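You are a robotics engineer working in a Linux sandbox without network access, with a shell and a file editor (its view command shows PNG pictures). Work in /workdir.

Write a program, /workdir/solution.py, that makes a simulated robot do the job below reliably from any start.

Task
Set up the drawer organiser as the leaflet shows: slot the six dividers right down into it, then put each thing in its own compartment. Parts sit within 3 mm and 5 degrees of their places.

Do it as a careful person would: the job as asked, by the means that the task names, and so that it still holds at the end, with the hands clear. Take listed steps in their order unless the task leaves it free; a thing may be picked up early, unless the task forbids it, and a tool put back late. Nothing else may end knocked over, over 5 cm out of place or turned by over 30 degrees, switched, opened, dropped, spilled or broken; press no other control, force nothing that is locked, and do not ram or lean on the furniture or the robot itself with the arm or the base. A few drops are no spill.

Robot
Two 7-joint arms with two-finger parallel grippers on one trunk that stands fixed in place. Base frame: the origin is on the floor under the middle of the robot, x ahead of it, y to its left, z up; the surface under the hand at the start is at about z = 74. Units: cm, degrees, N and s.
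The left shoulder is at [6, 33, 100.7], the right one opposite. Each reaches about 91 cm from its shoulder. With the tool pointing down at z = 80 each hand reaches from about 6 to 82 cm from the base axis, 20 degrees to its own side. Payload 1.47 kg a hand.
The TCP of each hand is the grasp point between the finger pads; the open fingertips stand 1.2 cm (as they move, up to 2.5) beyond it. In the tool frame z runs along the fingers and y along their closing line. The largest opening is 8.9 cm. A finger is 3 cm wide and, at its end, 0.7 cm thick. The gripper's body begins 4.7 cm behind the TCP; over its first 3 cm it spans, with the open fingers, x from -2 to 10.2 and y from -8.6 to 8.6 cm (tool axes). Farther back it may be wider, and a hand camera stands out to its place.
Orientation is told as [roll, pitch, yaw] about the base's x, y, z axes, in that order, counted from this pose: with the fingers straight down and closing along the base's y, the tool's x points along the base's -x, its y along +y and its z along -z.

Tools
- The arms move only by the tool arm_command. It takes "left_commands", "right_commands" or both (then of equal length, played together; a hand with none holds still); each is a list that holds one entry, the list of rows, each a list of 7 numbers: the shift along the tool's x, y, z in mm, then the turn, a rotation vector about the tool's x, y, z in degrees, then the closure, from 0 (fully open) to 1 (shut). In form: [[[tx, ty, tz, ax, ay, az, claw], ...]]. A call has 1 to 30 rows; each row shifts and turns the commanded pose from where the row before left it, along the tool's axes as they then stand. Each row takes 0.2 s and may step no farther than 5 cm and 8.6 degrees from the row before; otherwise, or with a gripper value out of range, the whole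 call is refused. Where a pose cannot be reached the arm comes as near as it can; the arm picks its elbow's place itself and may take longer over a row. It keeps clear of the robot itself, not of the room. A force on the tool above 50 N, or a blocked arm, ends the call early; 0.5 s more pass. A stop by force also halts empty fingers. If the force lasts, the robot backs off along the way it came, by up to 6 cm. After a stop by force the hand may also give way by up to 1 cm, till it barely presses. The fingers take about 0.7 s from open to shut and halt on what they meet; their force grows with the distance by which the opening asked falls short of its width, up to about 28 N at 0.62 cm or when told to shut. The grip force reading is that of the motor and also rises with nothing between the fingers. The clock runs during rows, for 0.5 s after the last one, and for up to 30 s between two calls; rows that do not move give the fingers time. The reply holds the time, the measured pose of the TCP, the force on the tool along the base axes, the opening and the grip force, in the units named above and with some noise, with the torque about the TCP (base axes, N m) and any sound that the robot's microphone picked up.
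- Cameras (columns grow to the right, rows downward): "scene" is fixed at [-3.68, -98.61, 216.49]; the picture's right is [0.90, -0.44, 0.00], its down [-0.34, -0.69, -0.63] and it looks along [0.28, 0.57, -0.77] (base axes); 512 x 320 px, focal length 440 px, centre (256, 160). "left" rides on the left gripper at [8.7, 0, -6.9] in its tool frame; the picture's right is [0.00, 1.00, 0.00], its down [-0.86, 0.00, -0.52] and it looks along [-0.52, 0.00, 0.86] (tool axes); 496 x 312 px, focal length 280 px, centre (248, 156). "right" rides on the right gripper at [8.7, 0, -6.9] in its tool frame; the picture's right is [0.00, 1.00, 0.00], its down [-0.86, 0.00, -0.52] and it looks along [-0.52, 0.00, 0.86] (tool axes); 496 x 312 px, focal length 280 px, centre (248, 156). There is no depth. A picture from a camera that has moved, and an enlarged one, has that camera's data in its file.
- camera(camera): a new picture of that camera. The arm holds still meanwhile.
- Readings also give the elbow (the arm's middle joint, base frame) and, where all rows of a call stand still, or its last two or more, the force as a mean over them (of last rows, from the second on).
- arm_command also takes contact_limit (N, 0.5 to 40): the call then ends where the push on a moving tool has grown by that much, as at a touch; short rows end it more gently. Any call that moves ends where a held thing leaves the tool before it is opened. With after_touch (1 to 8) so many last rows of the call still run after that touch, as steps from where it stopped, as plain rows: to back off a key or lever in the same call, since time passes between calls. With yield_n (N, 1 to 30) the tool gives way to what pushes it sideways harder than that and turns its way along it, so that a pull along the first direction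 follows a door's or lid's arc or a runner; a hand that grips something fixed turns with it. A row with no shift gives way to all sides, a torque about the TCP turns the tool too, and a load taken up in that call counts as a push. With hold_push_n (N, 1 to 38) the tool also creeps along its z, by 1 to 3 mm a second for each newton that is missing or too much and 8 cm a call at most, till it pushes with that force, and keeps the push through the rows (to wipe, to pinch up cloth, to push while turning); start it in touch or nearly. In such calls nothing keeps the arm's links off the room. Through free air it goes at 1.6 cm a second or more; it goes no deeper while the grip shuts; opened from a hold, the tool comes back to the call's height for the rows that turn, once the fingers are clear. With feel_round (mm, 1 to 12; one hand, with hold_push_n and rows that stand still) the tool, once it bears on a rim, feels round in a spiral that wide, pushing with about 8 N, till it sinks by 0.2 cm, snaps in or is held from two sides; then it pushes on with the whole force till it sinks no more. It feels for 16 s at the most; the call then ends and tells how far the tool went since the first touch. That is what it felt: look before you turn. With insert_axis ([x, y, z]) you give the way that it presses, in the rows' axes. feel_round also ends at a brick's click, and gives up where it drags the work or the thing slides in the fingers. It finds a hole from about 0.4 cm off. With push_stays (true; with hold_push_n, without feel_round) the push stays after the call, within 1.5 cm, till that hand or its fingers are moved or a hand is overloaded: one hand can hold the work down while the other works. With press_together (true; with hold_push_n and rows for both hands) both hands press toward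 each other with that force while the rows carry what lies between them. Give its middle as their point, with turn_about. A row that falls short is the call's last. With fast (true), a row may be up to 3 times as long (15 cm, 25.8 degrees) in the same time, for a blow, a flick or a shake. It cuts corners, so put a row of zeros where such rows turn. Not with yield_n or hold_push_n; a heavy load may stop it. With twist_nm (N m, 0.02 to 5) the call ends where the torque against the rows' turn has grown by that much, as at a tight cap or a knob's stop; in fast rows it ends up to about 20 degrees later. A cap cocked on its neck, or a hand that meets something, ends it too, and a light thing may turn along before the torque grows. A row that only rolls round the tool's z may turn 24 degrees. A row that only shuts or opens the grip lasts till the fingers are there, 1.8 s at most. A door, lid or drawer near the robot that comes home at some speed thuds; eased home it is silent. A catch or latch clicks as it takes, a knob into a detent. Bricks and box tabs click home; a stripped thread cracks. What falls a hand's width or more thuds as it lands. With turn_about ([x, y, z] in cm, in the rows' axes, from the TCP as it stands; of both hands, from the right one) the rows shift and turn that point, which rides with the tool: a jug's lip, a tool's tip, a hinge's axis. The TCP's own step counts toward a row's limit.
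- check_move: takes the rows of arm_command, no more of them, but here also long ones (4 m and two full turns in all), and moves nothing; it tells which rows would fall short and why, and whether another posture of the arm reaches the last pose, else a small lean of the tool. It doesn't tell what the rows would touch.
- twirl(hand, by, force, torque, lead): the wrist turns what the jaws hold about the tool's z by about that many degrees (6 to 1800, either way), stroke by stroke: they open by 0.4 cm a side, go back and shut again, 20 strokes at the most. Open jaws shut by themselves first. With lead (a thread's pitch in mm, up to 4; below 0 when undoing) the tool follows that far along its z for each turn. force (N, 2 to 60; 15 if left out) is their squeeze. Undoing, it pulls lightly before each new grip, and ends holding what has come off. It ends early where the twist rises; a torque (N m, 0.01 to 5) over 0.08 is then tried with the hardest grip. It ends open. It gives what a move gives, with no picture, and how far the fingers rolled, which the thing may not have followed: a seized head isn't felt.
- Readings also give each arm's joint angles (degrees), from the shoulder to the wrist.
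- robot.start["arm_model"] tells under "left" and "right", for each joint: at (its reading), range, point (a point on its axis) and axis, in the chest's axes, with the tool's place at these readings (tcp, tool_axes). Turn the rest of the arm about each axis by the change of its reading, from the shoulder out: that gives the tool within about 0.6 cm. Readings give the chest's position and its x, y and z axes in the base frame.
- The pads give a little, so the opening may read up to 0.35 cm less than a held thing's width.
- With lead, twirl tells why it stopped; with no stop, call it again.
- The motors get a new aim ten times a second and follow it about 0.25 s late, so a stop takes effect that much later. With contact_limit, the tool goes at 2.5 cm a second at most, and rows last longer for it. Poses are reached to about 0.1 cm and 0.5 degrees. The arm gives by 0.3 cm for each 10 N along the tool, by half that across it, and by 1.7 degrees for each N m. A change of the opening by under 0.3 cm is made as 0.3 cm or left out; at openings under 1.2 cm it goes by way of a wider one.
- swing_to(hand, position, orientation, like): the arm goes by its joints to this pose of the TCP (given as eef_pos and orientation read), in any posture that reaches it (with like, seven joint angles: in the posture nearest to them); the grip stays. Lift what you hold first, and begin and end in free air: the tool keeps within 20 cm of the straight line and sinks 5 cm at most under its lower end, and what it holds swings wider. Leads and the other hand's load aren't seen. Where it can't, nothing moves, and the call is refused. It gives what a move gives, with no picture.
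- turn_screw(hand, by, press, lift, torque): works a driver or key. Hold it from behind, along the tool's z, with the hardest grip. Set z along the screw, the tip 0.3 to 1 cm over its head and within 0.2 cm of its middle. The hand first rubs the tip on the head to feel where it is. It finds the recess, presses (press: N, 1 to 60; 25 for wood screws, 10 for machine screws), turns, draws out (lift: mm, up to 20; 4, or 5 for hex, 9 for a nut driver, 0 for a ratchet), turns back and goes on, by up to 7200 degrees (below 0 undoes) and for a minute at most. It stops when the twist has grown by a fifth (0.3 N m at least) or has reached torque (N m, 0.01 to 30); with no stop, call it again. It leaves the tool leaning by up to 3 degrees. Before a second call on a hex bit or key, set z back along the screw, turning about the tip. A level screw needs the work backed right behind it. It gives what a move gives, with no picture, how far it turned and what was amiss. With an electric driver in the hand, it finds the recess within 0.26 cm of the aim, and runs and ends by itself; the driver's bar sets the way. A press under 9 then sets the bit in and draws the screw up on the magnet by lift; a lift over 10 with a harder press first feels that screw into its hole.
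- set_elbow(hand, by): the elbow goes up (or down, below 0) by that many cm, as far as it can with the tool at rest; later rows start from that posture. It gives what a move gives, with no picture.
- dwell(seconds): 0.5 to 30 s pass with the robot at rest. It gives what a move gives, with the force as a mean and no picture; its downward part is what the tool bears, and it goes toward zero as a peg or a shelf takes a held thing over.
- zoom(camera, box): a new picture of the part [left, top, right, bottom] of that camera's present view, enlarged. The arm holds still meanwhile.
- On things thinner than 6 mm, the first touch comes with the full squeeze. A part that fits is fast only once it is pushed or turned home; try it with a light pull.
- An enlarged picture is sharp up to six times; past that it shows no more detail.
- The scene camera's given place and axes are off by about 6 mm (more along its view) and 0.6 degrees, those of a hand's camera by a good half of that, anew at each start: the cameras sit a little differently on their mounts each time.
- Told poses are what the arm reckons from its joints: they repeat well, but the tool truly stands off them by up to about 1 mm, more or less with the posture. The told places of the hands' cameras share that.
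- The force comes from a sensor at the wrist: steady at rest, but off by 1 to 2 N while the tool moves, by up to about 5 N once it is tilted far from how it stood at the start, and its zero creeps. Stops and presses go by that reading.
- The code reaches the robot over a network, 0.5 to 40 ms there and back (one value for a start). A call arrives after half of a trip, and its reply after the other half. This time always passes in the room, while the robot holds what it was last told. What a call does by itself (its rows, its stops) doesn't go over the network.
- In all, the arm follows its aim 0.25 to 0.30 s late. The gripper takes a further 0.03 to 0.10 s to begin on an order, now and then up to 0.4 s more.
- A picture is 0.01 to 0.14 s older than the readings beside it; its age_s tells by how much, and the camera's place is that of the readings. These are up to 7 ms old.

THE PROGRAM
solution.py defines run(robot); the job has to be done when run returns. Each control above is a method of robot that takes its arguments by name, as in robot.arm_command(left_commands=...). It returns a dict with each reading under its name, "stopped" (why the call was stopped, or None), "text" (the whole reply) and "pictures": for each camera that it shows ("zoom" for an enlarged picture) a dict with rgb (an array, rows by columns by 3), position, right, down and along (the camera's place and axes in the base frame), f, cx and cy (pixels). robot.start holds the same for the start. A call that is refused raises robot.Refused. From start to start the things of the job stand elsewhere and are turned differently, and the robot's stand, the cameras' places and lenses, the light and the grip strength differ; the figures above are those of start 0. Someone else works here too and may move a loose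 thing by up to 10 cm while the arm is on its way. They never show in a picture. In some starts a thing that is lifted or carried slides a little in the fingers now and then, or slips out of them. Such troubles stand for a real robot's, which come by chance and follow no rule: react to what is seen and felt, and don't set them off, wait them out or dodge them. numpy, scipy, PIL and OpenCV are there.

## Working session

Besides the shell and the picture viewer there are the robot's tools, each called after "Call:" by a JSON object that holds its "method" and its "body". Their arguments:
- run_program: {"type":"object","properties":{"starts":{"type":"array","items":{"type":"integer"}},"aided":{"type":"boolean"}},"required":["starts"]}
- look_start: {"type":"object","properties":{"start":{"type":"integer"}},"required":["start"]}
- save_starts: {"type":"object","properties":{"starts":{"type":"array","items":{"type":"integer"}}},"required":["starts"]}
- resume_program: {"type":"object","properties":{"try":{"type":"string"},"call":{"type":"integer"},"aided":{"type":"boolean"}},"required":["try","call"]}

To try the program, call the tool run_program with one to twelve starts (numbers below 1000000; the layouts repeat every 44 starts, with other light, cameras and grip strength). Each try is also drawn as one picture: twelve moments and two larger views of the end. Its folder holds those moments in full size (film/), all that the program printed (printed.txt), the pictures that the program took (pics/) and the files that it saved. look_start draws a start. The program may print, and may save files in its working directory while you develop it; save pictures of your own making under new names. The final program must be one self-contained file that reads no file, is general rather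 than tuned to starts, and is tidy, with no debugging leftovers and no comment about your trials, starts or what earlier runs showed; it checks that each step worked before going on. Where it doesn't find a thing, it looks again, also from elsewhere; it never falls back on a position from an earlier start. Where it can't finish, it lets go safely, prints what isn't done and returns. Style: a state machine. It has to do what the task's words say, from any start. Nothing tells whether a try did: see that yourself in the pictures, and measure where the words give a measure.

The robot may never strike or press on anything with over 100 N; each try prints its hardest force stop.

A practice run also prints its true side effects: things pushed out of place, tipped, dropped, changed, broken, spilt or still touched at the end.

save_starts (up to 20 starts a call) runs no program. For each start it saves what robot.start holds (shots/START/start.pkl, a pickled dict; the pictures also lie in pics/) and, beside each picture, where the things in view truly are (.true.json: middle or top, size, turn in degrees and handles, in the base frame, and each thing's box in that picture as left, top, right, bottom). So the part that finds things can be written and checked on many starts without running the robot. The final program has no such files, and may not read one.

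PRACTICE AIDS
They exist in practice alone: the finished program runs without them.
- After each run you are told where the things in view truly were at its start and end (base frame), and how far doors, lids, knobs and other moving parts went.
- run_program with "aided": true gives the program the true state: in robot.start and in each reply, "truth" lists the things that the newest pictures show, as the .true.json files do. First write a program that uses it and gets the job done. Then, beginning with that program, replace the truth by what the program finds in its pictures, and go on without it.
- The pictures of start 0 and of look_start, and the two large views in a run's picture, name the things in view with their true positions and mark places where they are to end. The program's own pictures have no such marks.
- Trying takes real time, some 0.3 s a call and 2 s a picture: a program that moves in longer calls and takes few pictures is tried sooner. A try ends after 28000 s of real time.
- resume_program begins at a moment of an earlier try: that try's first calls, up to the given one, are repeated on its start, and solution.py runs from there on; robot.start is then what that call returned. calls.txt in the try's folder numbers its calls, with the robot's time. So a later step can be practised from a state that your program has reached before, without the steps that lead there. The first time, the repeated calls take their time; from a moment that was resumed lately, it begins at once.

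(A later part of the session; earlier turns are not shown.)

```bash
cd /workdir && cat src/d_vision.py src/e_calib.py
```

```text
# ---------------------------------------------------------------- seeing

CAMERA_TILT = 31.14
CAMERA_MOUNT = pose((8.676, 0, -6.928), pitch=-CAMERA_TILT) @ pose(yaw=90)
STEP = 0.5


class View:
    """A hand camera's picture with the tool's pose and the error of the camera's mount."""

    def __init__(self, picture, tcp, opening, mount_error):
        self.rgb = np.asarray(picture['rgb'], np.float32)[..., :3] / 255
        self.lab = cv2.cvtColor(self.rgb, cv2.COLOR_RGB2Lab)
        self.size = np.array(self.rgb.shape[1::-1])
        self.focal, self.centre = picture['f'], np.array([picture['cx'], picture['cy']]) - 0.5
        axes = Rotation.from_matrix(np.column_stack([picture['right'], picture['down'], picture['along']]))
        self.tool = pose(tcp)
        self.tool[:3, :3] = axes.as_matrix() @ CAMERA_MOUNT[:3, :3].T
        self.opening = opening
        self.covers = [(FINGER, self.tool @ frame) for frame in finger_frames(opening)]
        self.likenesses = {}
        self.mount(mount_error)

    def mount(self, error):
        self.camera = self.tool @ twist(error) @ CAMERA_MOUNT
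        self.eye = self.camera[:3, 3]

    def shift(self, correction):
        self.camera = correction @ self.camera
        self.eye = self.camera[:3, 3]

    def project(self, points):
        local = (points - self.eye) @ self.camera[:3, :3]
        return local[..., :2] / np.maximum(local[..., 2:], 0.5) * self.focal + self.centre

    def inside(self, pixels, margin=2):
        return ((pixels >= margin) & (pixels <= self.size - 1 - margin)).all(-1)

    def hidden(self, points, bodies, margin):
        out = np.zeros(len(points), bool)
        for solids, frame in bodies:
            back = inv(frame)
            local, eye = put(back, points), put(back, self.eye)
            for solid in solids:
                out |= solid.hides(local, eye, margin)
        return out

    def sample(self, image, pixels):
        flat = pixels.reshape(len(pixels), -1, 2).astype(np.float32)
        out = cv2.remap(image, flat, None, cv2.INTER_LINEAR, borderMode=cv2.BORDER_REPLICATE)
        return out.reshape(pixels.shape[:-1] + image.shape[2:])

    def likeness(self, tint):
        """How well each pixel has the tint, from 0 to 1."""
        if tint not in self.likenesses:
            logs, bright = np.log(cv2.GaussianBlur(self.rgb, (0, 0), 0.6) + 0.047), self.rgb.max(2)
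            off = np.hypot(logs[..., 0] - logs[..., 1] - tint.red, logs[..., 2] - logs[..., 1] - tint.blue)
            spread = 0.12 + 0.12 * np.hypot(tint.red, tint.blue + 0.15)
            lit = np.clip(2.5 * bright / max(tint.darkest, 1e-3) - 1.5, 0, 1) * np.clip(3 - 2 * bright / tint.brightest, 0, 1)
            self.likenesses[tint] = (np.exp(-0.5 * (off / spread) ** 2) * lit).astype(np.float32)
        return self.likenesses[tint]

    def free_pixels(self):
        """1 where nothing of the hands is in the way."""
        free = np.zeros(self.size[::-1], np.float32)
        free[3:-3, 3:-3] = 1
        for solids, frame in self.covers:
            for solid in solids:
                hull = cv2.convexHull(self.project(put(frame, solid.points)).clip(-3000, 3000).astype(np.int32))
                cv2.fillConvexPoly(free, hull, 0)
        return cv2.erode(free, np.ones((7, 7)))


def outline(view, solids, frame, others):
    """Points of a shape (in its own frame) that show as edges, with their outward normals in the picture."""
    eye = put(inv(frame), view.eye)
    found, normals = [np.zeros((0, 3))], [np.zeros((0, 2))]
    for solid in solids:
        sight = eye - solid.points[0]
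        if solid.normal is not None and sight @ solid.normal < 0.25 * norm(sight):
            continue
        world = put(frame, solid.points)
        depth = (world - view.eye) @ view.camera[:3, 2]
        if depth.min() < 1:
            continue
        pixels = view.project(world)
        first = cv2.convexHull(pixels.astype(np.float32), returnPoints=False).ravel()
        second = np.roll(first, -1)
        along = pixels[second] - pixels[first]
        length = np.maximum(np.linalg.norm(along, axis=1), 1e-6)
        ends = np.cumsum(length)
        marks = np.arange(1.0, ends[-1], np.clip(ends[-1] / 130, 3.0, 6.0))
        if len(first) <= 6:
            marks = np.concatenate([marks, *[(ends - share * length)[length > 2.5] for share in (0.35, 0.5, 0.65)]])
        edge = np.searchsorted(ends, marks)
        share = 1 - (ends[edge] - marks) / length[edge]
        a, b = first[edge], second[edge]
        share = (share / depth[b] / (share / depth[b] + (1 - share) / depth[a]))[:, None]
        points = solid.points[a] * (1 - share) + solid.points[b] * share
        keep = ~view.hidden(put(frame, points), [([other for other in solids if other is not solid], frame)], -0.06)
        found.append(points[keep])
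        normals.append((along[edge, ::-1] * [1, -1] / length[edge, None])[keep] * (-1 if solid.hole else 1))
    points, normals = np.vstack(found), np.vstack(normals)
    world = put(frame, points)
    keep = view.inside(view.project(world)) & ~view.hidden(world, others, 0.12)
    return points[keep], normals[keep]


def edge_strength(view, pixels, normals, tint, reach):
    """How sharply the colour changes at offsets along each normal, and how well the tint ends there."""
    offsets = np.arange(-reach - 2, reach + 2 + STEP / 2, STEP)
    line = pixels[:, None] + normals[:, None] * offsets[:, None]
    beside = (normals[:, ::-1] * [1, -1])[:, None, None] * np.array([-1.2, 0, 1.2])[:, None]
    colours = view.sample(view.lab, line[:, :, None] + beside).mean(2)
    slope = gaussian_filter1d(colours, 0.8 / STEP, axis=1, order=1) / STEP
    alike, trim = view.sample(view.likeness(tint), line), int(2 / STEP)
    ends = 0.3 + 0.7 * alike[:, :-2 * trim] * (1 - 0.7 * alike[:, 2 * trim:])
    return np.linalg.norm(slope, axis=2)[:, trim:-trim], ends


def nearest_edges(view, pixels, normals, tint, reach):
    """The offset of the best edge near each point, and a weight from 0 (none) to 1 (clear)."""
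    strength, ends = edge_strength(view, pixels, normals, tint, reach)
    offsets = np.linspace(-reach, reach, strength.shape[1])[1:-1]
    before, here, after = strength[:, :-2], strength[:, 1:-1], strength[:, 2:]
    weight = np.where((here >= before) & (here > after), here ** 2 / (here ** 2 + 1.5 ** 2), 0)
    best = (weight * np.sqrt(here) * ends[:, 1:-1] * np.exp(-2 * (offsets / reach) ** 2)).argmax(1)
    before, here, after, weight = (a[np.arange(len(best)), best] for a in (before, here, after, weight))
    fine = 0.5 * (before - after) / np.minimum(before - 2 * here + after, -1e-6)
    return offsets[best] + STEP * np.clip(fine, -0.5, 0.5), weight


@dataclass
class Fit:
    """A pose, with the share of the outline that lies on edges, counted for the way in which it is held least."""
    frame: np.ndarray
    support: float = 0.0
    points: int = 0

    def good(self, support=0.4):
        return self.points >= 30 and self.support >= support


def best_cell(strengths, ends, slopes, spans, reach):
    """Try a grid of changes of pose and give the one that lays the outline on the most edges."""
    swing = np.percentile(np.abs(slopes), 85, axis=0) * spans
    ways = np.argsort(-swing)[:3]
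    pitch = max(1.0, (np.prod(2 * swing[ways] + 1) / 25000) ** (1 / 3))
    counts = 2 * np.round(swing[ways] / pitch).astype(int) + 1
    grid = np.array(list(itertools.product(*[np.linspace(-1, 1, n) * (n > 1) for n in counts])))
    score = gaussian_filter1d(ends * strengths / (strengths + 4), 0.5 * pitch / STEP, axis=1)
    score -= 0.5 * gaussian_filter1d(score, 4 * pitch / STEP, axis=1)
    total = np.zeros(len(grid))
    moves = (grid * spans[ways]).astype(np.float32)
    for row, slope in zip(score, slopes[:, ways].astype(np.float32)):
        total += row.take(((moves @ slope + reach) / STEP + 0.5).astype(int), mode='clip')
    change = np.zeros(6)
    change[ways] = moves[(total * (1 - 0.04 * (grid ** 2).sum(1))).argmax()]
    return change


def fit(views, kind, frame, spans, others=(), pivot=None):
    """Lay a shape's outline on the pictures' edges.

    The spans tell how far it may shift and turn along each axis of the pivot (its own frame if none).
    """
    spans = np.asarray(spans, float)
    free = np.flatnonzero(spans)
    pivot = frame if pivot is None else pivot
    local = inv(pivot) @ frame
    change, result = np.zeros(6), Fit(frame)
    for reach in (None, 3.0, 2.5, 2.0, 2.0):
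        frame = pivot @ twist(change) @ local
        seen = []
        for view in views:
            points, normals = outline(view, kind.solids, frame, [*others, *view.covers])
            if len(points):
                pixels = view.project(put(frame, points))
                slopes = np.zeros((len(points), 6))
                for way in free:
                    nudged = pivot @ twist(change + 0.01 * np.eye(6)[way]) @ local
                    slopes[:, way] = ((view.project(put(nudged, points)) - pixels) * normals).sum(1) / 0.01
                seen.append((view, pixels, normals, slopes))
        if sum(len(item[1]) for item in seen) < 12:
            return Fit(frame)
        slopes = np.vstack([item[3] for item in seen])
        if reach is None:
            reach = float(np.ceil(min(np.percentile(np.abs(slopes) @ spans, 90), 90))) + 2
            edges = np.hstack([edge_strength(*item[:3], kind.tint, reach) for item in seen])
            change = best_cell(*edges, slopes, spans, reach)
            continue
        offsets, clear = np.hstack([nearest_edges(*item[:3], kind.tint, reach) for item in seen])
        slopes, step, pull = slopes[:, free], np.zeros(len(free)), 1 / spans[free] ** 2
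        for _ in range(5):
            weights = clear / (1 + ((offsets - slopes @ step) / (0.3 * reach)) ** 2) ** 2
            normal = slopes.T @ (slopes * weights[:, None]) + np.diag(pull)
            step = np.linalg.solve(normal, slopes.T @ (weights * offsets) - pull * change[free])
        change[free] += step
        met = clear * np.exp(-((offsets - slopes @ step) / 1.3) ** 4)
        support = (met @ slopes ** 2 / ((slopes ** 2).sum(0) + 1e-9)).min()
        result = Fit(pivot @ twist(change) @ local, float(support), len(offsets))
    return result



CELL = 0.2


def top_maps(views, tint, plane):
    """The tint's likeness and the edges' direction (as a doubled angle) on a level plane, as a mean of the views."""
    total, count = np.zeros((3, *plane.shape[:2]), np.float32), np.zeros(plane.shape[:2], np.float32)
    for view in views:
        pixels = view.project(plane)
        sight = view.eye - plane
        seen = view.sample(view.free_pixels(), pixels) * (sight[..., 2] > 0.8 * np.hypot(sight[..., 0], sight[..., 1]))
        if seen.any():
            lab = view.sample(view.lab, pixels)
            dx, dy = cv2.Sobel(lab, -1, 0, 1) / 8, cv2.Sobel(lab, -1, 1, 0) / 8
            xx, yy, xy = (dx * dx).sum(2), (dy * dy).sum(2), (dx * dy).sum(2)
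            scale = 1 / (xx + yy + 2.0 ** 2)
            total += seen * np.array([view.sample(view.likeness(tint), pixels), (xx - yy) * scale, 2 * xy * scale])
            count += seen
    return total / (count + 0.3)


def templates(mark, yaw):
    """What top_maps shows of an outline: its colour against the surroundings, and its edges.

    For a thin strip, edges that run on past its ends count against it.
    """
    half_size = mark.points.max(0)
    longer = mark.points * [1 + 3 * (half_size[1] < 0.5) / half_size[0], 1, 1]
    half = np.ceil(np.abs(put(pose(yaw=yaw), longer)).max(0)[:2] / CELL).astype(int) + 6
    drawn = []
    for points in (mark.points, longer):
        fill = np.zeros(4 * (2 * half + 1), np.float32)
        corners = put(pose(yaw=yaw), points)[:, :2] / CELL + half
        cv2.fillConvexPoly(fill, np.round((corners + 0.5)[:, ::-1] * 4 - 0.5).astype(np.int32), 1)
        fill = cv2.resize(fill, None, fx=0.25, fy=0.25, interpolation=cv2.INTER_AREA)
        dx, dy = cv2.Sobel(fill, -1, 0, 1), cv2.Sobel(fill, -1, 1, 0)
        drawn.append(np.array([fill, dx * dx - dy * dy, 2 * dx * dy, dx * dx + dy * dy]))
    own, beyond = drawn[0], drawn[1] - drawn[0]
    around = cv2.dilate(own[0], np.ones((9, 9))) - own[0]
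    return own[0] / own[0].sum() - 0.5 * around / around.sum(), *(own[1:3] - 1.5 * beyond[1:3]) / own[3].sum()


def search(views, kind, area, level, yaws, others=(), count=30):
    """The likeliest fits of a part that stands on a level within an area, away from the other bodies."""
    xs, ys = np.arange(*area[:2], CELL), np.arange(*area[2:], CELL)
    plane = np.dstack(np.broadcast_arrays(xs[:, None], ys, level + kind.mark.points[0, 2]))
    maps = top_maps(views, kind.tint, plane)
    for solids, frame in others:
        shadow = np.vstack([put(frame, solid.points) for solid in solids])[:, :2]
        taken = np.zeros(plane.shape[:2], np.uint8)
        cv2.fillConvexPoly(taken, cv2.convexHull(np.round((shadow - plane[0, 0, :2]) / CELL)[:, ::-1].astype(np.int32)), 1)
        maps[:, cv2.dilate(taken, np.ones((3, 3))) > 0] = 0
    scores = []
    for yaw in yaws:
        colour, *edges = [cv2.filter2D(a, -1, b, borderType=cv2.BORDER_CONSTANT) for a, b in zip(maps, templates(kind.mark, yaw))]
        scores.append(np.maximum(colour, 0) ** 0.7 * np.maximum(sum(edges), 0))
    score, turn, found = np.max(scores, axis=0), np.argmax(scores, axis=0), []
    for _ in range(count):
        cell = np.unravel_index(score.argmax(), score.shape)
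        if found and score[cell] * 0.8 < max(rough * result.support for rough, result in found):
            break
        spin = 0 if kind.period == 0 else min(8, 40 / kind.size[0])
        guess = pose((*plane[cell][:2], level), yaws[turn[cell]])
        found.append((float(score[cell]), fit(views, kind, guess, (0.5, 0.5, 0, 0, 0, spin), others)))
        score[np.hypot(xs[:, None] - xs[cell[0]], ys - ys[cell[1]]) < 3] = 0
    return sorted(found, key=lambda item: -item[0] * item[1].support)


DARK = Tint(0.08, -0.2, 0.0, 0.2)


def finger_shift(view):
    """How far the fingers seem to stand off their place, along the tool's axes, before the mount is known."""
    bare = copy.copy(view)
    bare.covers = []
    pads = Kind('pads', (0, 0, 0), DARK, [solid.moved(frame) for frame in finger_frames(view.opening) for solid in FINGER[:2]])
    return (inv(view.tool) @ fit([bare], pads, view.tool, (0.9, 0.9, 0.9, 0, 0, 0)).frame)[:3, 3]


def calibrate(views, box):
    """The error of a camera's mount and the organiser's pose, from the fingers and the organiser's outline.

    The unknowns: the mount (6), the organiser (4), how far blur moves each kind of edge (2), and
    for each view how far the tool stands off its told place (3).
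    """
    spread = np.r_[[0.4] * 3, [0.5] * 3, 3, 3, 0.3, 5, 0.4, 0.4, [0.04] * 3 * len(views)]
    x = np.zeros(len(spread))

    def bodies(x, k):
        views[k].mount(x[:6])
        return [(ORGANISER.solids, pose(x[12 + 3 * k:15 + 3 * k]) @ box @ pose(x[6:9], yaw=x[9])), *views[k].covers]

    def residuals(x):
        frames, out = [bodies(x, k) for k in range(len(views))], []
        for k, body, points, normals, pixels, weights in matches:
            gap = ((pixels - views[k].project(put(frames[k][body][1], points))) * normals).sum(1) - x[10 + (body > 0)]
            out.append(weights * np.sign(gap) * np.sqrt(np.log1p((gap / soft) ** 2)))
        return np.concatenate([*out, x / spread])

    x[:3] = -np.median([finger_shift(view) for view in views], axis=0)
    bodies_seen = [fit([view], ORGANISER, bodies(x, k)[0][1], (1.5, 1.5, 0, 0, 0, 3)).frame for k, view in enumerate(views)]
    for reach in (4.0, 4.0, 3.0, 2.0, 2.0):
        matches, soft = [], 0.25 * reach if bodies_seen is None else 3.0
        for k, view in enumerate(views):
            for body, (solids, frame) in enumerate(bodies(x, k)):
                frame = frame if body or bodies_seen is None else bodies_seen[k]
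                points, normals = outline(view, solids, frame, [] if body else view.covers)
                keep = (points[:, 2] > -1.5) & (np.abs(points[:, 1]) < 0.75) if body else points[:, 2] > 2
                if keep.any():
                    pixels = view.project(put(frame, points[keep]))
                    offsets, clear = nearest_edges(view, pixels, normals[keep], DARK if body else WOOD, reach)
                    weights = np.sqrt(clear) * (0.4 if body else 0.8)
                    matches.append((k, body, points[keep], normals[keep], pixels + normals[keep] * offsets[:, None], weights))
        x, bodies_seen = least_squares(residuals, x, x_scale=spread, max_nfev=6).x, None
    gaps = residuals(x)[:-len(x)]
    weights = np.concatenate([match[5] for match in matches])
    support = float(np.mean((weights > 0.3) & (np.abs(gaps) < 1.2 * weights)))
    note('calibrated', x[:6], x[10:12], 'jitter', x[12:].std(), 'support', support)  #dbg
    return x[:6], Fit(box @ pose(x[6:9], yaw=x[9]), support, len(gaps))
```

```bash
cd /workdir && cat src/f_arm.py src/g_plan.py
```

```text
# ---------------------------------------------------------------- the arms

SAFE, HIGH = TABLE + 12.0, TABLE + 21.0
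REACH = 63.3


class Trouble(Exception):
    """A step did not go as planned."""


def tool_pose(q):
    """The pose of tool coordinates: x, y, z, yaw (not wrapped), pitch and roll."""
    return pose(q[:3], *q[3:]) @ FINGERS_DOWN


def coordinates(tool, near_yaw):
    roll, pitch, yaw = Rotation.from_matrix((tool @ FINGERS_DOWN)[:3, :3]).as_euler('xyz', degrees=True)
    return np.r_[tool[:3, 3], near_yaw + wrap(yaw - near_yaw), pitch, roll]


def raised(q, by):
    return q + [0, 0, by, 0, 0, 0]


def at_least(q, z):
    return raised(q, max(0.0, z - q[2]))


def camera_stand(eye, yaw, slant):
    """The tool coordinates that put the camera at a point, looking along a heading and slanted from plumb."""
    q = np.r_[eye, yaw, CAMERA_TILT - slant, 0]
    q[:3] -= tool_pose(q)[:3, :3] @ CAMERA_MOUNT[:3, 3]
    return q


class Link:
    """The robot's controls, with the newest readings."""

    def __init__(self, robot):
        self.robot, self.readings = robot, dict(robot.start)

    def call(self, control, **arguments):
        try:
            reply = getattr(self.robot, control)(**arguments)
        except self.robot.Refused as refusal:
            raise Trouble(f'{control} was refused: {refusal}')
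        self.readings.update(reply)
        return reply


class Arm:
    """One arm with its gripper and camera. Its bias is what it reckons too much against the other."""

    def __init__(self, link, name):
        self.link, self.name, self.side = link, name, 1 if name == 'left' else -1
        self.shoulder = np.add(link.readings['chest position'], link.readings['arm_model'][name]['point'][0])
        self.bias, self.mount_error, self.claw = np.zeros(3), np.zeros(6), 0.0
        self.rest = np.array([32, 46 * self.side, 104, 90 * self.side, 0, 0], float)

    def read(self, what):
        return np.array(self.link.readings[f'{self.name}_{what}'], float)

    def tool(self):
        return pose(self.read('eef_pos') - self.bias, *self.read('orientation')[::-1]) @ FINGERS_DOWN

    def where(self):
        return coordinates(self.tool(), self.middle_yaw(self.read('eef_pos')) + self.side * self.read('joint angles')[6])

    def is_at(self, q, shift=0.5, turn=2.0):
        error = q - self.where()
        return norm(error[:3]) <= shift and norm(error[3:]) <= turn

    def opening(self):
        return float(self.read('width'))

    def holds(self):
        """Whether something keeps the fingers from the opening that was asked."""
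        return self.opening() > (1 - self.claw) * OPEN + 0.2

    def middle_yaw(self, point):
        """The tool's yaw at a point with the last joint in the middle of its range."""
        return np.degrees(np.arctan2(point[1] - self.shoulder[1], point[0] - self.shoulder[0])) + 180 * self.side

    def yaws(self, point, yaw, period=360):
        """All yaws that the wrist allows at a point and that differ from the given one by whole periods."""
        middle = self.middle_yaw(point) - 10 * self.side
        first = middle - 150 + (yaw - middle + 150) % period
        return np.arange(first, middle + 150, period)

    def reaches(self, q):
        """Whether the wrist, which circles the tool's axis, comes within the arm's length of the shoulder."""
        along_tool = put(inv(tool_pose(q)), self.shoulder) + [0, 0, 24.7]
        return np.hypot(along_tool[2], norm(along_tool[:2]) - 7.6) < REACH

    def within_reach(self, q):
        """The pose, drawn back toward the shoulder as far as need be."""
        q = q.copy()
        for _ in range(60):
            if not self.reaches(q):
                q[:3] += (self.shoulder - q[:3]) / norm(self.shoulder - q[:3])
        return q

    def move(self, *stops, step=3.5, limit=None):
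        """Go straight from stop to stop, easing in and out. Gives the reason if the move ended early."""
        path = [self.where()]
        for stop in stops:
            start, way = path[-1], stop - path[-1]
            span = max(norm(way[:3]) / step, norm(way[3:]) / min(7.5, 5 * step))
            if span > 1e-3:
                count = int(np.ceil(span)) + 2 * (span > 1)
                shares = np.cumsum([min(k + 1, count - k, 3) for k in range(count)])
                path += [start + way * share / shares[-1] for share in shares]
        path += [path[-1]] * 2
        steps = [inv(tool_pose(a)) @ tool_pose(b) for a, b in zip(path, path[1:])]
        rows = [[*(10 * s[:3, 3]), *Rotation.from_matrix(s[:3, :3]).as_rotvec(degrees=True), self.claw] for s in steps]
        options = {} if limit is None else {'contact_limit': limit}
        for first in range(0, len(rows), 30):
            chunk = np.round(rows[first:first + 30], 5).tolist()
            stopped = self.link.call('arm_command', **{f'{self.name}_commands': [chunk]}, **options)['stopped']
            if stopped:
                note(self.name, 'STOPPED', stopped, self.where(), 'F', self.read('contact_force'), 'M', self.read('moment'), 'w', self.opening())  #dbg
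                return stopped
        return None

    def go(self, *stops, **options):
        stopped = self.move(*stops, **options)
        if stopped:
            raise Trouble(f'the {self.name} hand was stopped: {stopped}')

    def rise(self, by, step=0.5):
        self.go(raised(self.where(), by), step=step)

    def travel(self, target, height=SAFE, step=3.5):
        """Go up to a safe height, across and on to the target."""
        self.go(at_least(self.where(), height), at_least(target, height), target, step=step)
        note(self.name, 'at', self.where(), 'err', self.where() - target, self.read('joint angles').astype(int), 'elbow', self.read('elbow').astype(int))  #dbg
        if not self.is_at(target):
            self.go(target, step=step)
        if not self.is_at(target):
            raise Trouble(f'the {self.name} hand did not get to its place')

    def settle(self, target, shift=0.06, turn=0.5, tries=4):
        """Nudge the hand till its readings are the target's: the joints stick on small steps."""
        for _ in range(tries):
            error = target - self.where()
            if norm(error[:2]) <= shift and abs(error[2]) <= 0.1 and abs(error[3]) <= turn and norm(error[4:]) <= 2 * turn:
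                break
            self.go(target)
        note('   settled', _, target - self.where())  #dbg

    def press(self, push, idle, steps, step):
        """Go down in small steps till the force is so much above the idle one. Tells whether it got there."""
        for _ in range(steps):
            self.move(raised(self.where(), -step), step=step, limit=8)
            note('   press', self.where(), 'F', self.read('contact_force') - idle)  #dbg
            if (self.read('contact_force') - idle)[2] > push:
                return True
        return False

    def grip(self, opening):
        self.claw = float(np.clip(1 - opening / OPEN, 0, 1))
        self.link.call('arm_command', **{f'{self.name}_commands': [[[0, 0, 0, 0, 0, 0, self.claw]] * 3]})

    def open(self):
        if self.claw > 0:
            self.grip(OPEN)

    def let_go(self, opening):
        self.grip(opening)
        self.go(raised(self.where(), 2.0), at_least(raised(self.where(), 2.0), SAFE), step=2.0)

    def swing(self, q):
        """Go by the joints, to the posture with the elbow over the line of the arm. Where there is none, stay."""
        middle = self.middle_yaw(q)
        with suppress(Trouble):
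            self.link.call('swing_to', hand=self.name, position=(q[:3] + self.bias).tolist(), orientation=[q[5], q[4], wrap(q[3])],
                           like=[180 - self.side * middle, 0, 0, 110, 0, 70, self.side * (q[3] - middle)])
        note(self.name, 'swung', self.where() - q, self.read('joint angles').astype(int))  #dbg

    def fly(self, target):
        """Take the empty hand to a pose. On long straight moves the elbow would wander aside, so those are swings."""
        aside = abs(self.read('joint angles')[2])
        if aside > 45 or norm((target - self.where())[:2]) > 20:
            if self.where()[2] < HIGH - 1:
                self.go(at_least(self.where(), SAFE), self.within_reach(at_least(self.where(), HIGH)))
            if aside > 70:
                self.swing(self.where())
            self.swing(self.within_reach(at_least(target, HIGH)))
        if not self.is_at(target, 0.2, 1):
            self.travel(target)

    def park(self):
        if not self.is_at(self.rest, 2, 5):
            self.fly(self.rest)

    def look(self, around=None):
        """A picture; with points, an enlarged one that just holds them."""
        if around is None:
            picture = self.link.call('camera', camera=self.name)['pictures'][self.name]
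        else:
            whole = self.link.robot.start['pictures'][self.name]
            size = np.array(whole['rgb'].shape[1::-1])
            local = put(inv(self.tool() @ twist(self.mount_error) @ CAMERA_MOUNT), around)
            pixels = (local[:, :2] / local[:, 2:] * whole['f'] + size / 2).clip(0, size)
            half = size / 2 * np.clip((np.ptp(pixels, axis=0) / size).max() * 1.1, 1 / 3, 1)
            middle = ((pixels.min(0) + pixels.max(0)) / 2).clip(half, size - half)
            box = np.r_[middle - half, middle + half].tolist()
            picture = self.link.call('zoom', camera=self.name, box=box)['pictures']['zoom']
        return View(picture, self.read('eef_pos') - self.bias, self.opening(), self.mount_error)

    def stand(self, eye, yaw, slant):
        """Bring the camera to a point, or as near as the arm gets."""
        q = self.within_reach(camera_stand(eye, yaw, slant))
        if not self.is_at(q, 1, 3):
            self.fly(q)

    def look_from(self, eye, yaw, slant, around=None):
        self.stand(eye, yaw, slant)
        return self.look(around)

    def look_round(self, point):
        """Pictures of a place from five sides, each as slanted as the arm's reach allows."""
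        views = []
        for yaw in self.middle_yaw(point) - 10 * self.side + np.arange(-140, 141, 70):
            stands = [(point + 28 * (np.cos(np.radians(slant)) * UP - np.sin(np.radians(slant)) * heading(yaw)), yaw, slant + 3)
                      for slant in (38, 26, 14, 2, -10)]
            views.append(self.look_from(*next((stand for stand in stands if self.reaches(camera_stand(*stand))), stands[-1])))
        return views


# ---------------------------------------------------------------- planning a grip

def lattice(xs, ys, zs, pitch):
    """Points on the underside and the flanks of a box in the tool's frame."""
    axes = [np.linspace(a, b, int(abs(b - a) / step) + 2) for (a, b), step in zip((xs, ys, zs), (pitch, pitch, 2 * pitch))]
    points = np.array(list(itertools.product(*axes)))
    return points[np.isin(points[:, 0], xs) | np.isin(points[:, 1], ys) | (points[:, 2] == zs[0])]


FINGER_POINTS = np.vstack([lattice((-1.5, 1.5), (0, 0.7), (0, -3.7), 0.38), lattice((-0.75, 0.75), (0.7, 1.25), (-0.85, -3.7), 0.38),
                           lattice((-1.2, 1.2), (0, 1.8), (-3.7, -6), 0.7)])
BODY_POINTS = np.vstack([lattice((-2, 2), (-8.6, 8.6), (-4.7, -5), 1.5), lattice((2, 11.5), (-2.5, 2.5), (-4.7, -8), 1.5)])
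BODY = [block(4.4, 15, -14, -4.2), block(9.5, 5, -12, -4.7).moved(pose((6.5, 0, 0))), turned((10, -40), (10, -10))]


def hand_bodies(tool, opening):
    return [(BODY, tool), *[(FINGER, tool @ frame) for frame in finger_frames(opening)]]


def clearance(q, openings, bodies, most=1.0):
    """The least distance between the hand, at any of the openings, and the bodies."""
    hand = [put(frame, FINGER_POINTS) for opening in openings for frame in finger_frames(opening)]
    points = put(tool_pose(q), np.vstack([BODY_POINTS, *hand]))
    points = points[points[:, 2] < TABLE + 9]
    for solids, frame in bodies:
        local = put(inv(frame), points)
        for solid in solids:
            near = local[((local > solid.points.min(0) - most) & (local < solid.points.max(0) + most)).all(1)]
            if solid.normal is None and len(near):
                most = min(most, solid.distance(near).min())
    return most


def grasp(kind, frame, yaw, pitch, width, depth):
    """The tool coordinates of a grip on a part's top. The short divider is taken beside its middle notch."""
    q = np.r_[put(frame, (1.9 * (kind is SHORT), 0, kind.size[2] - depth)), yaw, pitch, 0]
    q[:3] -= tool_pose(q)[:3, 2] * tip_of(width)
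    return q


def grasps(arm, kind, frame, turn, pitch, width, depth):
    """All such grips, with the tool so turned against the part, that the arm can reach and rise from."""
    yaws = arm.yaws(frame[:3, 3], turn + yaw_of(frame), 180 if kind in DIVIDERS else kind.period or 15)
    grips = [grasp(kind, frame, yaw, pitch, width, depth) for yaw in yaws]
    return [q for q in grips if arm.reaches(q) and arm.reaches(at_least(q, SAFE + 3))]


def squared(kind, held):
    """A part's pose in the tool once the pads have centred it and turned its sides to lie flat on them."""
    held = held.copy()
    held[1, 3] = 0
    if kind.period and kind is not STAMP:
        across = held[1, :2]
        held = held @ pose(yaw=wrap(np.degrees(np.arctan2(across[1], across[0])), 90))
    return held


def bring(kind, held, goal, q):
    """The tool coordinates that stand a part upright on its goal, from its pose with the tool at q."""
    level = twist(np.r_[0, 0, 0, np.degrees(np.cross(held[:3, 2], UP))])
    turn = wrap(yaw_of(goal) - yaw_of(level @ held), kind.period) if kind.period else 0
    middle = (0, 0, kind.size[2] / 2)
    return coordinates(pose(put(goal, middle), turn) @ level @ pose(-put(held, middle)) @ tool_pose(q), q[3])


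def release_height(q, width, bodies, needed=0.2):
    """How far above q the fingers have the room to let go."""
    height = 0.1
    while height < 2.8:
        room = clearance(raised(q, height), (width, width + 0.6), bodies, 0.25)
        if room >= needed:
            return height
        height += max(0.1, needed - room)
    return np.inf


@dataclass
class Plan:
    cost: float
    arm: Arm
    goal: np.ndarray       # in the organiser
    width: float
    depth: float
    opening: float
    pick: np.ndarray
    place: np.ndarray


def plan_grip(arms, kind, frame, box, goal, bodies, pitches, depth):
    """The best hand and grip to take a part from where it stands to a goal in the organiser, or None."""
    plans = []
    for pitch, arm, (turn, width) in itertools.product(pitches, arms, kind.grips.items()):
        if plans and abs(pitch) * 0.05 > min(plan.cost for plan in plans):
            break
        picks, places = (grasps(arm, kind, stand, turn, pitch, width, depth) for stand in (frame, box @ goal))
        if not picks or not places:
            continue
        wide = min(width + 1.8, OPEN)
        room = [max((clearance(q, (width, wide), bodies), wide), (0.6 * clearance(q, (width, wide - 1), bodies), wide - 1)) for q in picks]
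        falls = [release_height(q, width, bodies) for q in places]
        for (pick, (free, opening)), (place, fall) in itertools.product(zip(picks, room), zip(places, falls)):
            same_end = kind.period < 360 or abs(wrap(place[3] - yaw_of(box @ goal) - pick[3] + yaw_of(frame))) < 90
            if free > 0.06 and fall < np.inf and same_end:
                strain = sum(abs(q[3] - arm.middle_yaw(q)) for q in (pick, place)) + abs(place[3] - pick[3])
                cost = fall + 0.05 * abs(pitch) + 2 * (1 - free) ** 2 + 0.25 * (width - min(kind.grips.values())) + 0.001 * strain
                plans.append(Plan(cost, arm, goal, width, depth, opening, pick, place))
    return min(plans, key=lambda plan: plan.cost, default=None)
```

```bash
cd /workdir && sed -n 1,420p src/h_job.py
```

```text
# ---------------------------------------------------------------- the job

ATTEMPTS, PATIENCE, TROUBLES = 12, 3, 25
BAYS = (pose((10.5, -6.15, FLOOR), 90), pose((9.0, -6.25, FLOOR)))
PITCHES = (0, 6, -6, 12, -12, 18, -18, 24, -24)
CARRY = 7.6

# Where the left camera stands, from the middle of the organiser's rim, with its heading and slant.
CALIBRATION_VIEWS = [((2, 0, 24), 180, 11), ((0, 9, 20), 270, 28), ((0, -9, 20), 90, 28), ((0, 0, 32), 90, 5), ((-7, 0, 22), 25, 25)]
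RACK_VIEWS = [((4, 27, 30), 90, 6), ((10, 29, 34), 180, 9)]
LEFT_VIEWS = [((21, 6, 28), 180, 8), ((14, 10, 28), 90, 10)]
# The same for the right camera.
RIGHT_VIEWS = [((21, -10, 28), -180, 8), ((10, -31, 29), -180, 12), ((5, -26, 29), -90, 12), ((-4, -31, 29), -40, 15)]
ORGANISER_VIEWS = [((2, -6, 24), -180, 8), ((2, 6, 24), -180, 8), ((0, -4, 26), -270, 10)]
# What does not show from there is searched again with all the stands shifted.
SEARCH_SHIFTS = [(0, 0, 0), (4, -5, 4), (-5, 5, 3)]


class State(Enum):
    SURVEY = auto()
    CHOOSE = auto()
    FIND = auto()
    DECIDE = auto()
    PICK = auto()
    SLOT = auto()
    PLACE = auto()
    CHECK = auto()
    NUDGE = auto()
    RECOVER = auto()
    INSPECT = auto()
    FINISH = auto()
    DONE = auto()


@dataclass(eq=False)
class Part:
    kind: Kind
    goal: np.ndarray            # in the organiser
    frame: np.ndarray = None    # where it was last seen, if that is known
    placed: bool = False
    attempts: int = 0
    troubles: int = 0


def spin_of(kind, sweep):
    """The turn that moves a part's ends by so much."""
    return min(10.0, np.degrees(2 * sweep / kind.size[0])) if kind.period else 0.0


class Job:
    def __init__(self, robot):
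        link = Link(robot)
        self.left, self.right = self.arms = Arm(link, 'left'), Arm(link, 'right')
        self.parts = [Part(kind, pose((u, v, FLOOR), turn)) for kind, u, v, turn in LEAFLET]
        self.box = None         # the organiser's pose
        self.part = self.plan = self.arm = None
        self.held = None        # the part's pose in the tool
        self.surveyed = self.inspected = False

    def run(self):
        state, troubles = State.SURVEY, 0
        while state is not State.DONE:
            try:
                note('==', state.name, self.part and self.part.kind.name, self.left.link.readings['t'])  #dbg
                state = getattr(self, state.name.lower())()
            except Trouble as trouble:
                print(f'{state.name.capitalize()}: {trouble}')
                note('TROUBLE', trouble)  #dbg
                troubles += 1 if self.surveyed else 10
                if state is State.FINISH:
                    state = State.DONE
                elif troubles > TROUBLES:
                    state = State.FINISH
                else:
                    state = State.RECOVER if self.surveyed else State.SURVEY
        missing = [part.kind.name for part in self.parts if not part.placed]
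        print('Not done: ' + ', '.join(missing) if missing else 'All parts are in their places.')

    # ------------------------------------------------------------ what is where

    def bodies(self, *but):
        parts = [(part.kind.solids, part.frame) for part in self.parts if part.frame is not None and part not in but]
        return [(WALLS, self.box), *parts]

    def rim(self):
        return put(self.box, (0, 0, ORGANISER.size[2]))

    def other(self, arm):
        return self.right if arm is self.left else self.left

    def inside(self, frame):
        return bool((np.abs(put(inv(self.box), frame[:3, 3])[:2]) < (15, 10)).all())

    def at_goal(self, part, frame, shift=0.22, turn=3.0):
        off = inv(self.box @ part.goal) @ frame
        return norm(off[:2, 3]) < shift and (part.kind.period == 0 or abs(wrap(yaw_of(off), part.kind.period)) < turn)

    def tour(self, arm, stands, middle):
        self.other(arm).park()
        arm.open()
        return [arm.look_from(middle + eye, yaw, slant) for eye, yaw, slant in stands]

    def move_box(self, box):
        """Take a new pose of the organiser; what is in it goes along."""
        for part in self.parts:
            if part.frame is not None and self.inside(part.frame):
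                part.frame = box @ inv(self.box) @ part.frame
        self.box = box

    def track_box(self, views, kind, others, reach=0.6):
        """Follow the organiser, which may slide, by its rim or by the grid of its dividers."""
        found = fit(views, kind, self.box, (reach, reach, 0, 0, 0, 2.5 * reach), others)
        note('   track', inv(self.box) @ found.frame, found.support, found.points)  #dbg
        if not found.good():
            raise Trouble('the organiser is not where it was')
        self.move_box(found.frame)

    def track_grid(self, views, *more):
        things = [(solids, frame) for solids, frame in self.bodies() if not any(solids is kind.solids for kind in DIVIDERS)]
        self.track_box(views, GRID, [*things, *more])

    def search_box(self):
        for eye in ((52, 8, 120), (44, 0, 125), (58, 18, 120)):
            views = self.tour(self.left, [(eye, 180, 5)], np.zeros(3))
            score, found = search(views, ORGANISER, (20, 85, -40, 50), TABLE, np.arange(-120, -59, 2))[0]
            note('box', score, found)  #dbg
            if score > 0.3 and found.good(0.3):
                return found.frame
        raise Trouble('the organiser is not to be seen')

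    def search_parts(self, views, parts, area, mask):
        """Look for each of the parts in the views; the plainest ones first, so that they rule out their places."""
        for part in parts:
            part.before = part.frame  #dbg
            part.frame = None
        for part in sorted(parts, key=lambda part: SEARCH_ORDER.index(part.kind)):
            kind = part.kind
            level, yaws = (RACK, np.arange(-10, 11)) if kind in DIVIDERS else (TRAY, np.arange(0, kind.period or 1, 10))
            score, found = search(views, kind, area, TABLE + level, yaws, mask + self.bodies()[1:])[0]
            note('search', kind.name, score, found, truth(kind, found.frame), '' if part.before is None else ('moved', norm((found.frame - part.before)[:2, 3])))  #dbg
            if score > (0.1 if kind is PUNCH else 0.18) and found.good(0.1 if kind is LONG else 0.3):
                part.frame = found.frame

    def search_around(self, part, middle):
        """Search a part together with the other loose ones of its sort: dividers on the left, things all round."""
        (x, y, _), mask = self.rim(), [(ORGANISER.solids, self.box)]
        loose = [other for other in self.parts if not other.placed and (other.kind in DIVIDERS) == (part.kind in DIVIDERS)]
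        if part.kind in DIVIDERS:
            self.search_parts(self.tour(self.left, RACK_VIEWS, middle), loose, (x - 22, x + 32, y + 13, y + 50), mask)
            return
        views, area = self.tour(self.left, LEFT_VIEWS, middle) + self.tour(self.right, RIGHT_VIEWS, middle), (x - 22, x + 32, y - 56, y + 28)
        self.search_parts(views, loose, area, mask)
        if part.frame is None:
            self.search_parts(views + self.tour(self.right, ORGANISER_VIEWS, middle), [part], area, [])

    def look_along(self, part):
        """From the side a divider shows its ends and notches. The short one's middle notch lies toward its notched end."""
        kind = part.kind
        view = self.left.look_from(put(part.frame, (0, 0, 19)) + (0, 14, 0), 270, 38, put(part.frame, block(kind.size[0] + 5, 1, 0, 3).points))
        found = fit([view], kind, part.frame, (2.5 if kind is LONG else 0.4, 0.3, 0, 0, 0, 1), self.bodies(part))
        note('along', found, truth(kind, found.frame))  #dbg
        if not found.good(0.35):
            raise Trouble(f'the {kind.name} is not where it was')
        part.frame = found.frame
        if kind is SHORT:
            side = np.sign(put(inv(found.frame), view.eye)[1]) * SHEET / 2
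            spots = put(found.frame, [(x, side, 0.8) for x in (-0.475, 0.475, -1.6, 1.6)])
            colours = view.sample(cv2.blur(view.lab, (3, 3)), view.project(spots))
            notched, plain = np.linalg.norm(colours[:2] - colours[2:].mean(0), axis=1)
            note('notch', notched, plain)  #dbg
            part.frame = found.frame @ pose(yaw=0 if notched > plain else 180)

    def look_down_on(self, arm, part):
        """Measure where a thing stands in the organiser, from straight above it."""
        kind, middle = part.kind, put(part.frame, (0, 0, 3))
        yaw = arm.where()[3] if norm((arm.where()[:3] - middle)[:2]) < 5 else arm.middle_yaw(middle)
        arm.open()
        view = arm.look_from(middle + 19 * UP - 3 * heading(yaw), yaw, 9)
        self.track_grid([view])
        tries = [fit([view], kind, part.frame, (reach, reach, 0, 0, 0, spin_of(kind, 0.6 * reach)), self.bodies(part)) for reach in (0.3, 0.9)]
        found = max(tries, key=lambda found: found.support)
        note('checked', kind.name, arm.name, 'BAY' * (not self.at_goal(part, part.frame, 1, 45)), inv(part.frame) @ found.frame, 'off', inv(self.box @ part.goal) @ found.frame, [t.support for t in tries], found.points, truth(kind, found.frame))  #dbg
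        if not found.good():
            raise Trouble(f'the {kind.name} is not in its compartment')
        part.frame = found.frame
        part.placed = self.at_goal(part, found.frame)

    # ------------------------------------------------------------ the states

    def survey(self):
        """Find the organiser, and with it learn how each camera sits on its hand."""
        for arm in self.arms:
            arm.move(at_least(arm.where(), HIGH), arm.rest)
        self.box = self.search_box()
        boxes = []
        for arm in self.arms[::-1]:
            stands = [((x, y * arm.side, z), yaw * arm.side, slant) for (x, y, z), yaw, slant in CALIBRATION_VIEWS]
            arm.mount_error, found = calibrate(self.tour(arm, stands, self.rim()), self.box)
            note(arm.name, found)  #dbg
            if not found.good(0.7):
                raise Trouble('the organiser does not show clearly')
            self.box = found.frame
            boxes.append(found.frame)
        middle = (boxes[0][:3, 3] + boxes[1][:3, 3]) / 2
        self.box = pose((*middle[:2], TABLE), (yaw_of(boxes[0]) + yaw_of(boxes[1])) / 2)
        for arm, box in zip(self.arms[::-1], boxes):
            arm.bias = box[:3, 3] - self.box[:3, 3]
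        self.surveyed = True
        return State.CHOOSE

    def choose(self):
        """Take the leaflet's next part. A thing that keeps failing waits till the others are out of its way."""
        waiting = [part for part in self.parts if not part.placed]
        needed_first = [part for part in waiting[:1] if part.kind in DIVIDERS]
        choices = [part for part in needed_first or waiting if part.attempts < ATTEMPTS and part.troubles < 2 * PATIENCE]
        if not choices:
            return State.FINISH if self.inspected or needed_first else State.INSPECT
        self.part, self.inspected = min(choices, key=lambda part: part.troubles // PATIENCE), False
        self.part.attempts += 1
        return State.FIND

    def find(self):
        """Search the part if its place is not known."""
        part = self.part
        for shift in SEARCH_SHIFTS:
            if part.frame is None:
                self.search_around(part, self.rim() + shift)
        if part.frame is None:
            raise Trouble(f'the {part.kind.name} is not to be seen')
        if part.kind in (LONG, SHORT) and not self.inside(part.frame):
            self.look_along(part)
        return State.DECIDE

    def plan_thing(self, frame, goal, pitches):
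        """A full grip if there is room for it, else one on the very top."""
        kind, bodies = self.part.kind, self.bodies(self.part)
        return (plan_grip(self.arms, kind, frame, self.box, goal, bodies, pitches, kind.depth) or
                plan_grip(self.arms, kind, frame, self.box, goal, bodies, pitches, 0.7))

    def plan_relay(self):
        """What no hand can take all the way changes hands in the double compartment."""
        legs = [(self.plan_thing(self.part.frame, bay, PITCHES), self.plan_thing(self.box @ bay, self.part.goal, PITCHES)) for bay in BAYS]
        legs = [(first.cost + second.cost - second.depth, first) for first, second in legs if first and second]
        return min(legs, key=lambda leg: leg[0])[1] if legs else None

    def decide(self):
        """Choose a hand and a grip."""
        part = self.part
        if part.kind in DIVIDERS:
            self.plan = plan_grip([self.left], part.kind, part.frame, self.box, part.goal, [], PITCHES, part.kind.depth)
        elif self.at_goal(part, part.frame, 1.2, 25):
            return State.NUDGE
        else:
            self.plan = (self.plan_thing(part.frame, part.goal, PITCHES[:5]) or (part.kind is not PUNCH and self.plan_relay()) or
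                         self.plan_thing(part.frame, part.goal, PITCHES[5:]))
        if self.plan is None:
            raise Trouble(f'there is no way to grip the {part.kind.name}')
        self.arm = self.plan.arm
        note('plan', self.plan.arm.name, 'BAY' * (self.plan.goal is not part.goal), self.plan.cost, self.plan.width, self.plan.depth, self.plan.opening, self.plan.pick, self.plan.place)  #dbg
        return State.PICK

    def aim(self):
        """Look at the part from where the hand is and correct the grip. Tells whether the plan still holds."""
        part, plan, kind = self.part, self.plan, self.part.kind
        spans = (0.3 if kind in DIVIDERS else 1.0, 1.0, 0, 0, 0, spin_of(kind, 0.5))
        found = fit([self.arm.look()], kind, part.frame, spans, self.bodies(part))
        note('above', kind.name, 'high' if self.arm.where()[2] > SAFE - 0.3 else 'low', found, (found.frame - part.frame)[:3, 3], truth(kind, found.frame))  #dbg
        shift, turn = norm((found.frame - part.frame)[:3, 3]), wrap(yaw_of(found.frame) - yaw_of(part.frame))
        if not found.good(0.15 if shift < 0.2 else 0.4):
            raise Trouble(f'the {kind.name} is not where it was')
        part.frame = found.frame
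        plan.pick = grasp(kind, part.frame, plan.pick[3] + turn * (kind.period > 0), plan.pick[4], plan.width, plan.depth)
        return shift < 0.4 and abs(turn) < 5

    def pick(self):
        """Go down to the part in stages, with a look before each, and lift it."""
        part, plan, arm = self.part, self.plan, self.arm
        kind = part.kind
        if kind in DIVIDERS:
            self.take_watch(kind)
        else:
            self.other(arm).park()
        arm.grip(plan.opening)
        arm.fly(at_least(plan.pick, SAFE))
        if not self.aim():
            return State.CHOOSE
        arm.go(at_least(plan.pick, SAFE), raised(plan.pick, plan.depth + 1.5), limit=8)
        if not self.aim():
            arm.go(at_least(arm.where(), SAFE))
            return State.CHOOSE
        self.close_on(plan.pick, plan.width)
        self.held = squared(kind, inv(arm.tool()) @ part.frame)
        arm.rise(1.5)
        return State.SLOT if kind in DIVIDERS else State.PLACE

    def close_on(self, grip, width):
        arm, kind = self.arm, self.part.kind
        arm.go(raised(grip, arm.where()[2] - grip[2]), grip, step=0.5, limit=6)
        arm.settle(grip)
        arm.grip(width - 1.0)
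        note('gripped', arm.opening(), width, arm.read('grasp_force'), arm.read('contact_force'))  #dbg
        if not width - (0.2 if kind in DIVIDERS else 0.55) < arm.opening() < width + 0.3:
            raise Trouble(f'the fingers did not close on the {kind.name}')

    def carry(self):
        """Take what the hand holds over everything else, to above its place."""
        place = self.plan.place
        self.part.frame = None
        self.arm.travel(raised(place, CARRY), place[2] + CARRY, step=2.5)

    def take_watch(self, kind):
        """The right camera watches the left hand from the side."""
        yaw = 62 if kind is LONG else 80
        self.right.stand(self.rim() - 31 * heading(yaw) + 21 * UP, yaw - 360, 55)

    def side_view(self, *more):
        """A picture from the right camera, brought into line with the left by the organiser's rim."""
        view = self.right.look(put(self.box, block(31, 21, 0, 8).points))
        view.covers += hand_bodies(self.left.tool(), self.left.opening())
        box = fit([view], ORGANISER, self.box, (0.8, 0.8, 0, 0, 0, 2), more)
        note('   side box', inv(self.box) @ box.frame, box.support)  #dbg
        if not box.good():
            raise Trouble('the organiser is not where it was')
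        view.shift(self.box @ inv(box.frame))
        return view

    def watch(self):
        """See where the organiser stands and how the divider lies in the fingers."""
        arm, kind = self.left, self.part.kind
        frame = arm.tool() @ self.held
        own = arm.look()
        self.track_box([own], ORGANISER, [(kind.solids, frame)])
        side = self.side_view((kind.solids, frame))
        tries = [fit([side], kind, frame, spans, pivot=arm.tool()) for spans in ((0.5, 0, 0.5, 0, 2, 0), (1.5, 0, 1.8, 0, 8, 0))]
        found = max(tries, key=lambda found: found.support)
        both = fit([side, own], kind, found.frame, (0.2, 0, 0.2, 0, 0.5, 0), pivot=arm.tool())
        note('watch', self.held, '->', inv(arm.tool()) @ found.frame, [t.support for t in tries], found.points, 'both', inv(arm.tool()) @ both.frame, both.support, truth(kind, both.frame))  #dbg
        if not found.good(0.3):
            raise Trouble(f'the {kind.name} is not to be seen in the fingers')
        self.held = inv(arm.tool()) @ both.frame

    def feed(self, seat):
        """Lower the divider step by step. Gives None once it is down, else the moment about the grip that held it up."""
        arm = self.left
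        arm.go(raised(seat, 3.7), step=0.5)
        arm.settle(raised(seat, 3.7), 0.03, 0.2, 5)
        force, moment = arm.read('contact_force'), arm.read('moment')
        for height in (2.7, 2.2, 1.6, 1.0, 0.35):
            arm.move(raised(arm.where(), seat[2] + height - arm.where()[2]), step=0.3, limit=8)
            push, tip = (arm.read('contact_force') - force)[2], (arm.read('moment') - moment) @ arm.tool()[:3, 1]
            note('   down', height, arm.where() - seat, 'F', arm.read('contact_force') - force, 'M', arm.read('moment') - moment, 'tip', tip)  #dbg
            if push > 4 or (push > 1.5 and abs(tip) > 0.22):
                return tip
        arm.press(2.5, force, 5, 0.2)
        return None

    def slot(self):
        """Put a divider into its slots. An end that catches on the rim is moved inward, then to either side."""
        part, arm = self.part, self.left
        self.carry()
        arm.go(raised(self.plan.place, 4.4))
        inward = 0.0
        for across in (0, 0, 0, 0.13, -0.13, 0, 0.2, -0.2):
            self.watch()
            seat = bring(part.kind, arm.tool() @ self.held, self.box @ part.goal, arm.where())
            seat[:3] += pose(yaw=seat[3] + 180)[:3, :3] @ (inward, across, 0)
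            tip = self.feed(seat)
            if tip is None:
                break
            note('BLOCKED', tip, inward, across)  #dbg
            inward = float(np.clip(inward - 0.1 * np.sign(tip), -0.2, 0.2)) if across == 0 else 0.0
            arm.rise(seat[2] + 4.4 - arm.where()[2])
        else:
            raise Trouble(f'the {part.kind.name} does not go into its slots')
        self.held, part.frame = None, self.box @ part.goal
        arm.let_go(1.6)
        return State.CHECK

    def release_pose(self, view):
        """Where to open the fingers, allowing for how far the thing has slid down in them."""
        kind, frame = self.part.kind, view.tool @ self.held
        bodies = self.bodies(self.part)
        found = fit([view], kind, frame, (0.15, 0.1, 1.0, 0, 3, 0), bodies, pose(put(view.tool, (0, 0, 1.5)), yaw_of(view.tool)))
        slide = max(0.0, (frame - found.frame)[2, 3] - 0.1)
        place = raised(bring(kind, frame, self.box @ self.plan.goal, self.arm.where()), slide)
        height = min(release_height(place, self.plan.width, bodies), release_height(place, self.plan.width, bodies, 0.03) + 0.2)
        note('   slide', slide, found.support, truth(kind, frame), 'release', height)  #dbg
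        if not found.good(0.2):
            raise Trouble(f'the {kind.name} is not to be seen in the fingers')
        if height == np.inf:
            raise Trouble(f'there is no room to set the {kind.name} down')
        return raised(place, height)

    def place(self):
        part, plan, arm = self.part, self.plan, self.arm
        self.carry()
        view = arm.look()
        self.track_grid([view], (part.kind.solids, view.tool @ self.held))
        target = self.release_pose(view)
        above = at_least(target, plan.place[2] + 4.6)
        arm.go(raised(target, arm.where()[2] - target[2]), above, step=1.5, limit=6)
        arm.settle(above)
        arm.go(raised(target, 0.4), step=0.4, limit=5)
        target = self.release_pose(arm.look())
        if not arm.move(target, step=0.2, limit=4):
            arm.settle(target)
        self.held, part.frame = None, self.box @ plan.goal
        arm.let_go(plan.width + 0.6)
        return State.CHECK

    def check(self):
        """See that a divider is right down, or that a thing stands in the middle of its compartment."""
        part, kind = self.part, self.part.kind
        if kind not in DIVIDERS:
            self.look_down_on(self.arm, part)
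            return State.CHOOSE
        view = self.side_view()
        tries = [fit([view], kind, part.frame, spans, self.bodies(part)) for spans in ((0, 0, 0.3, 0, 1, 0), (0.3, 0, 2.0, 0, 8, 0))]
```

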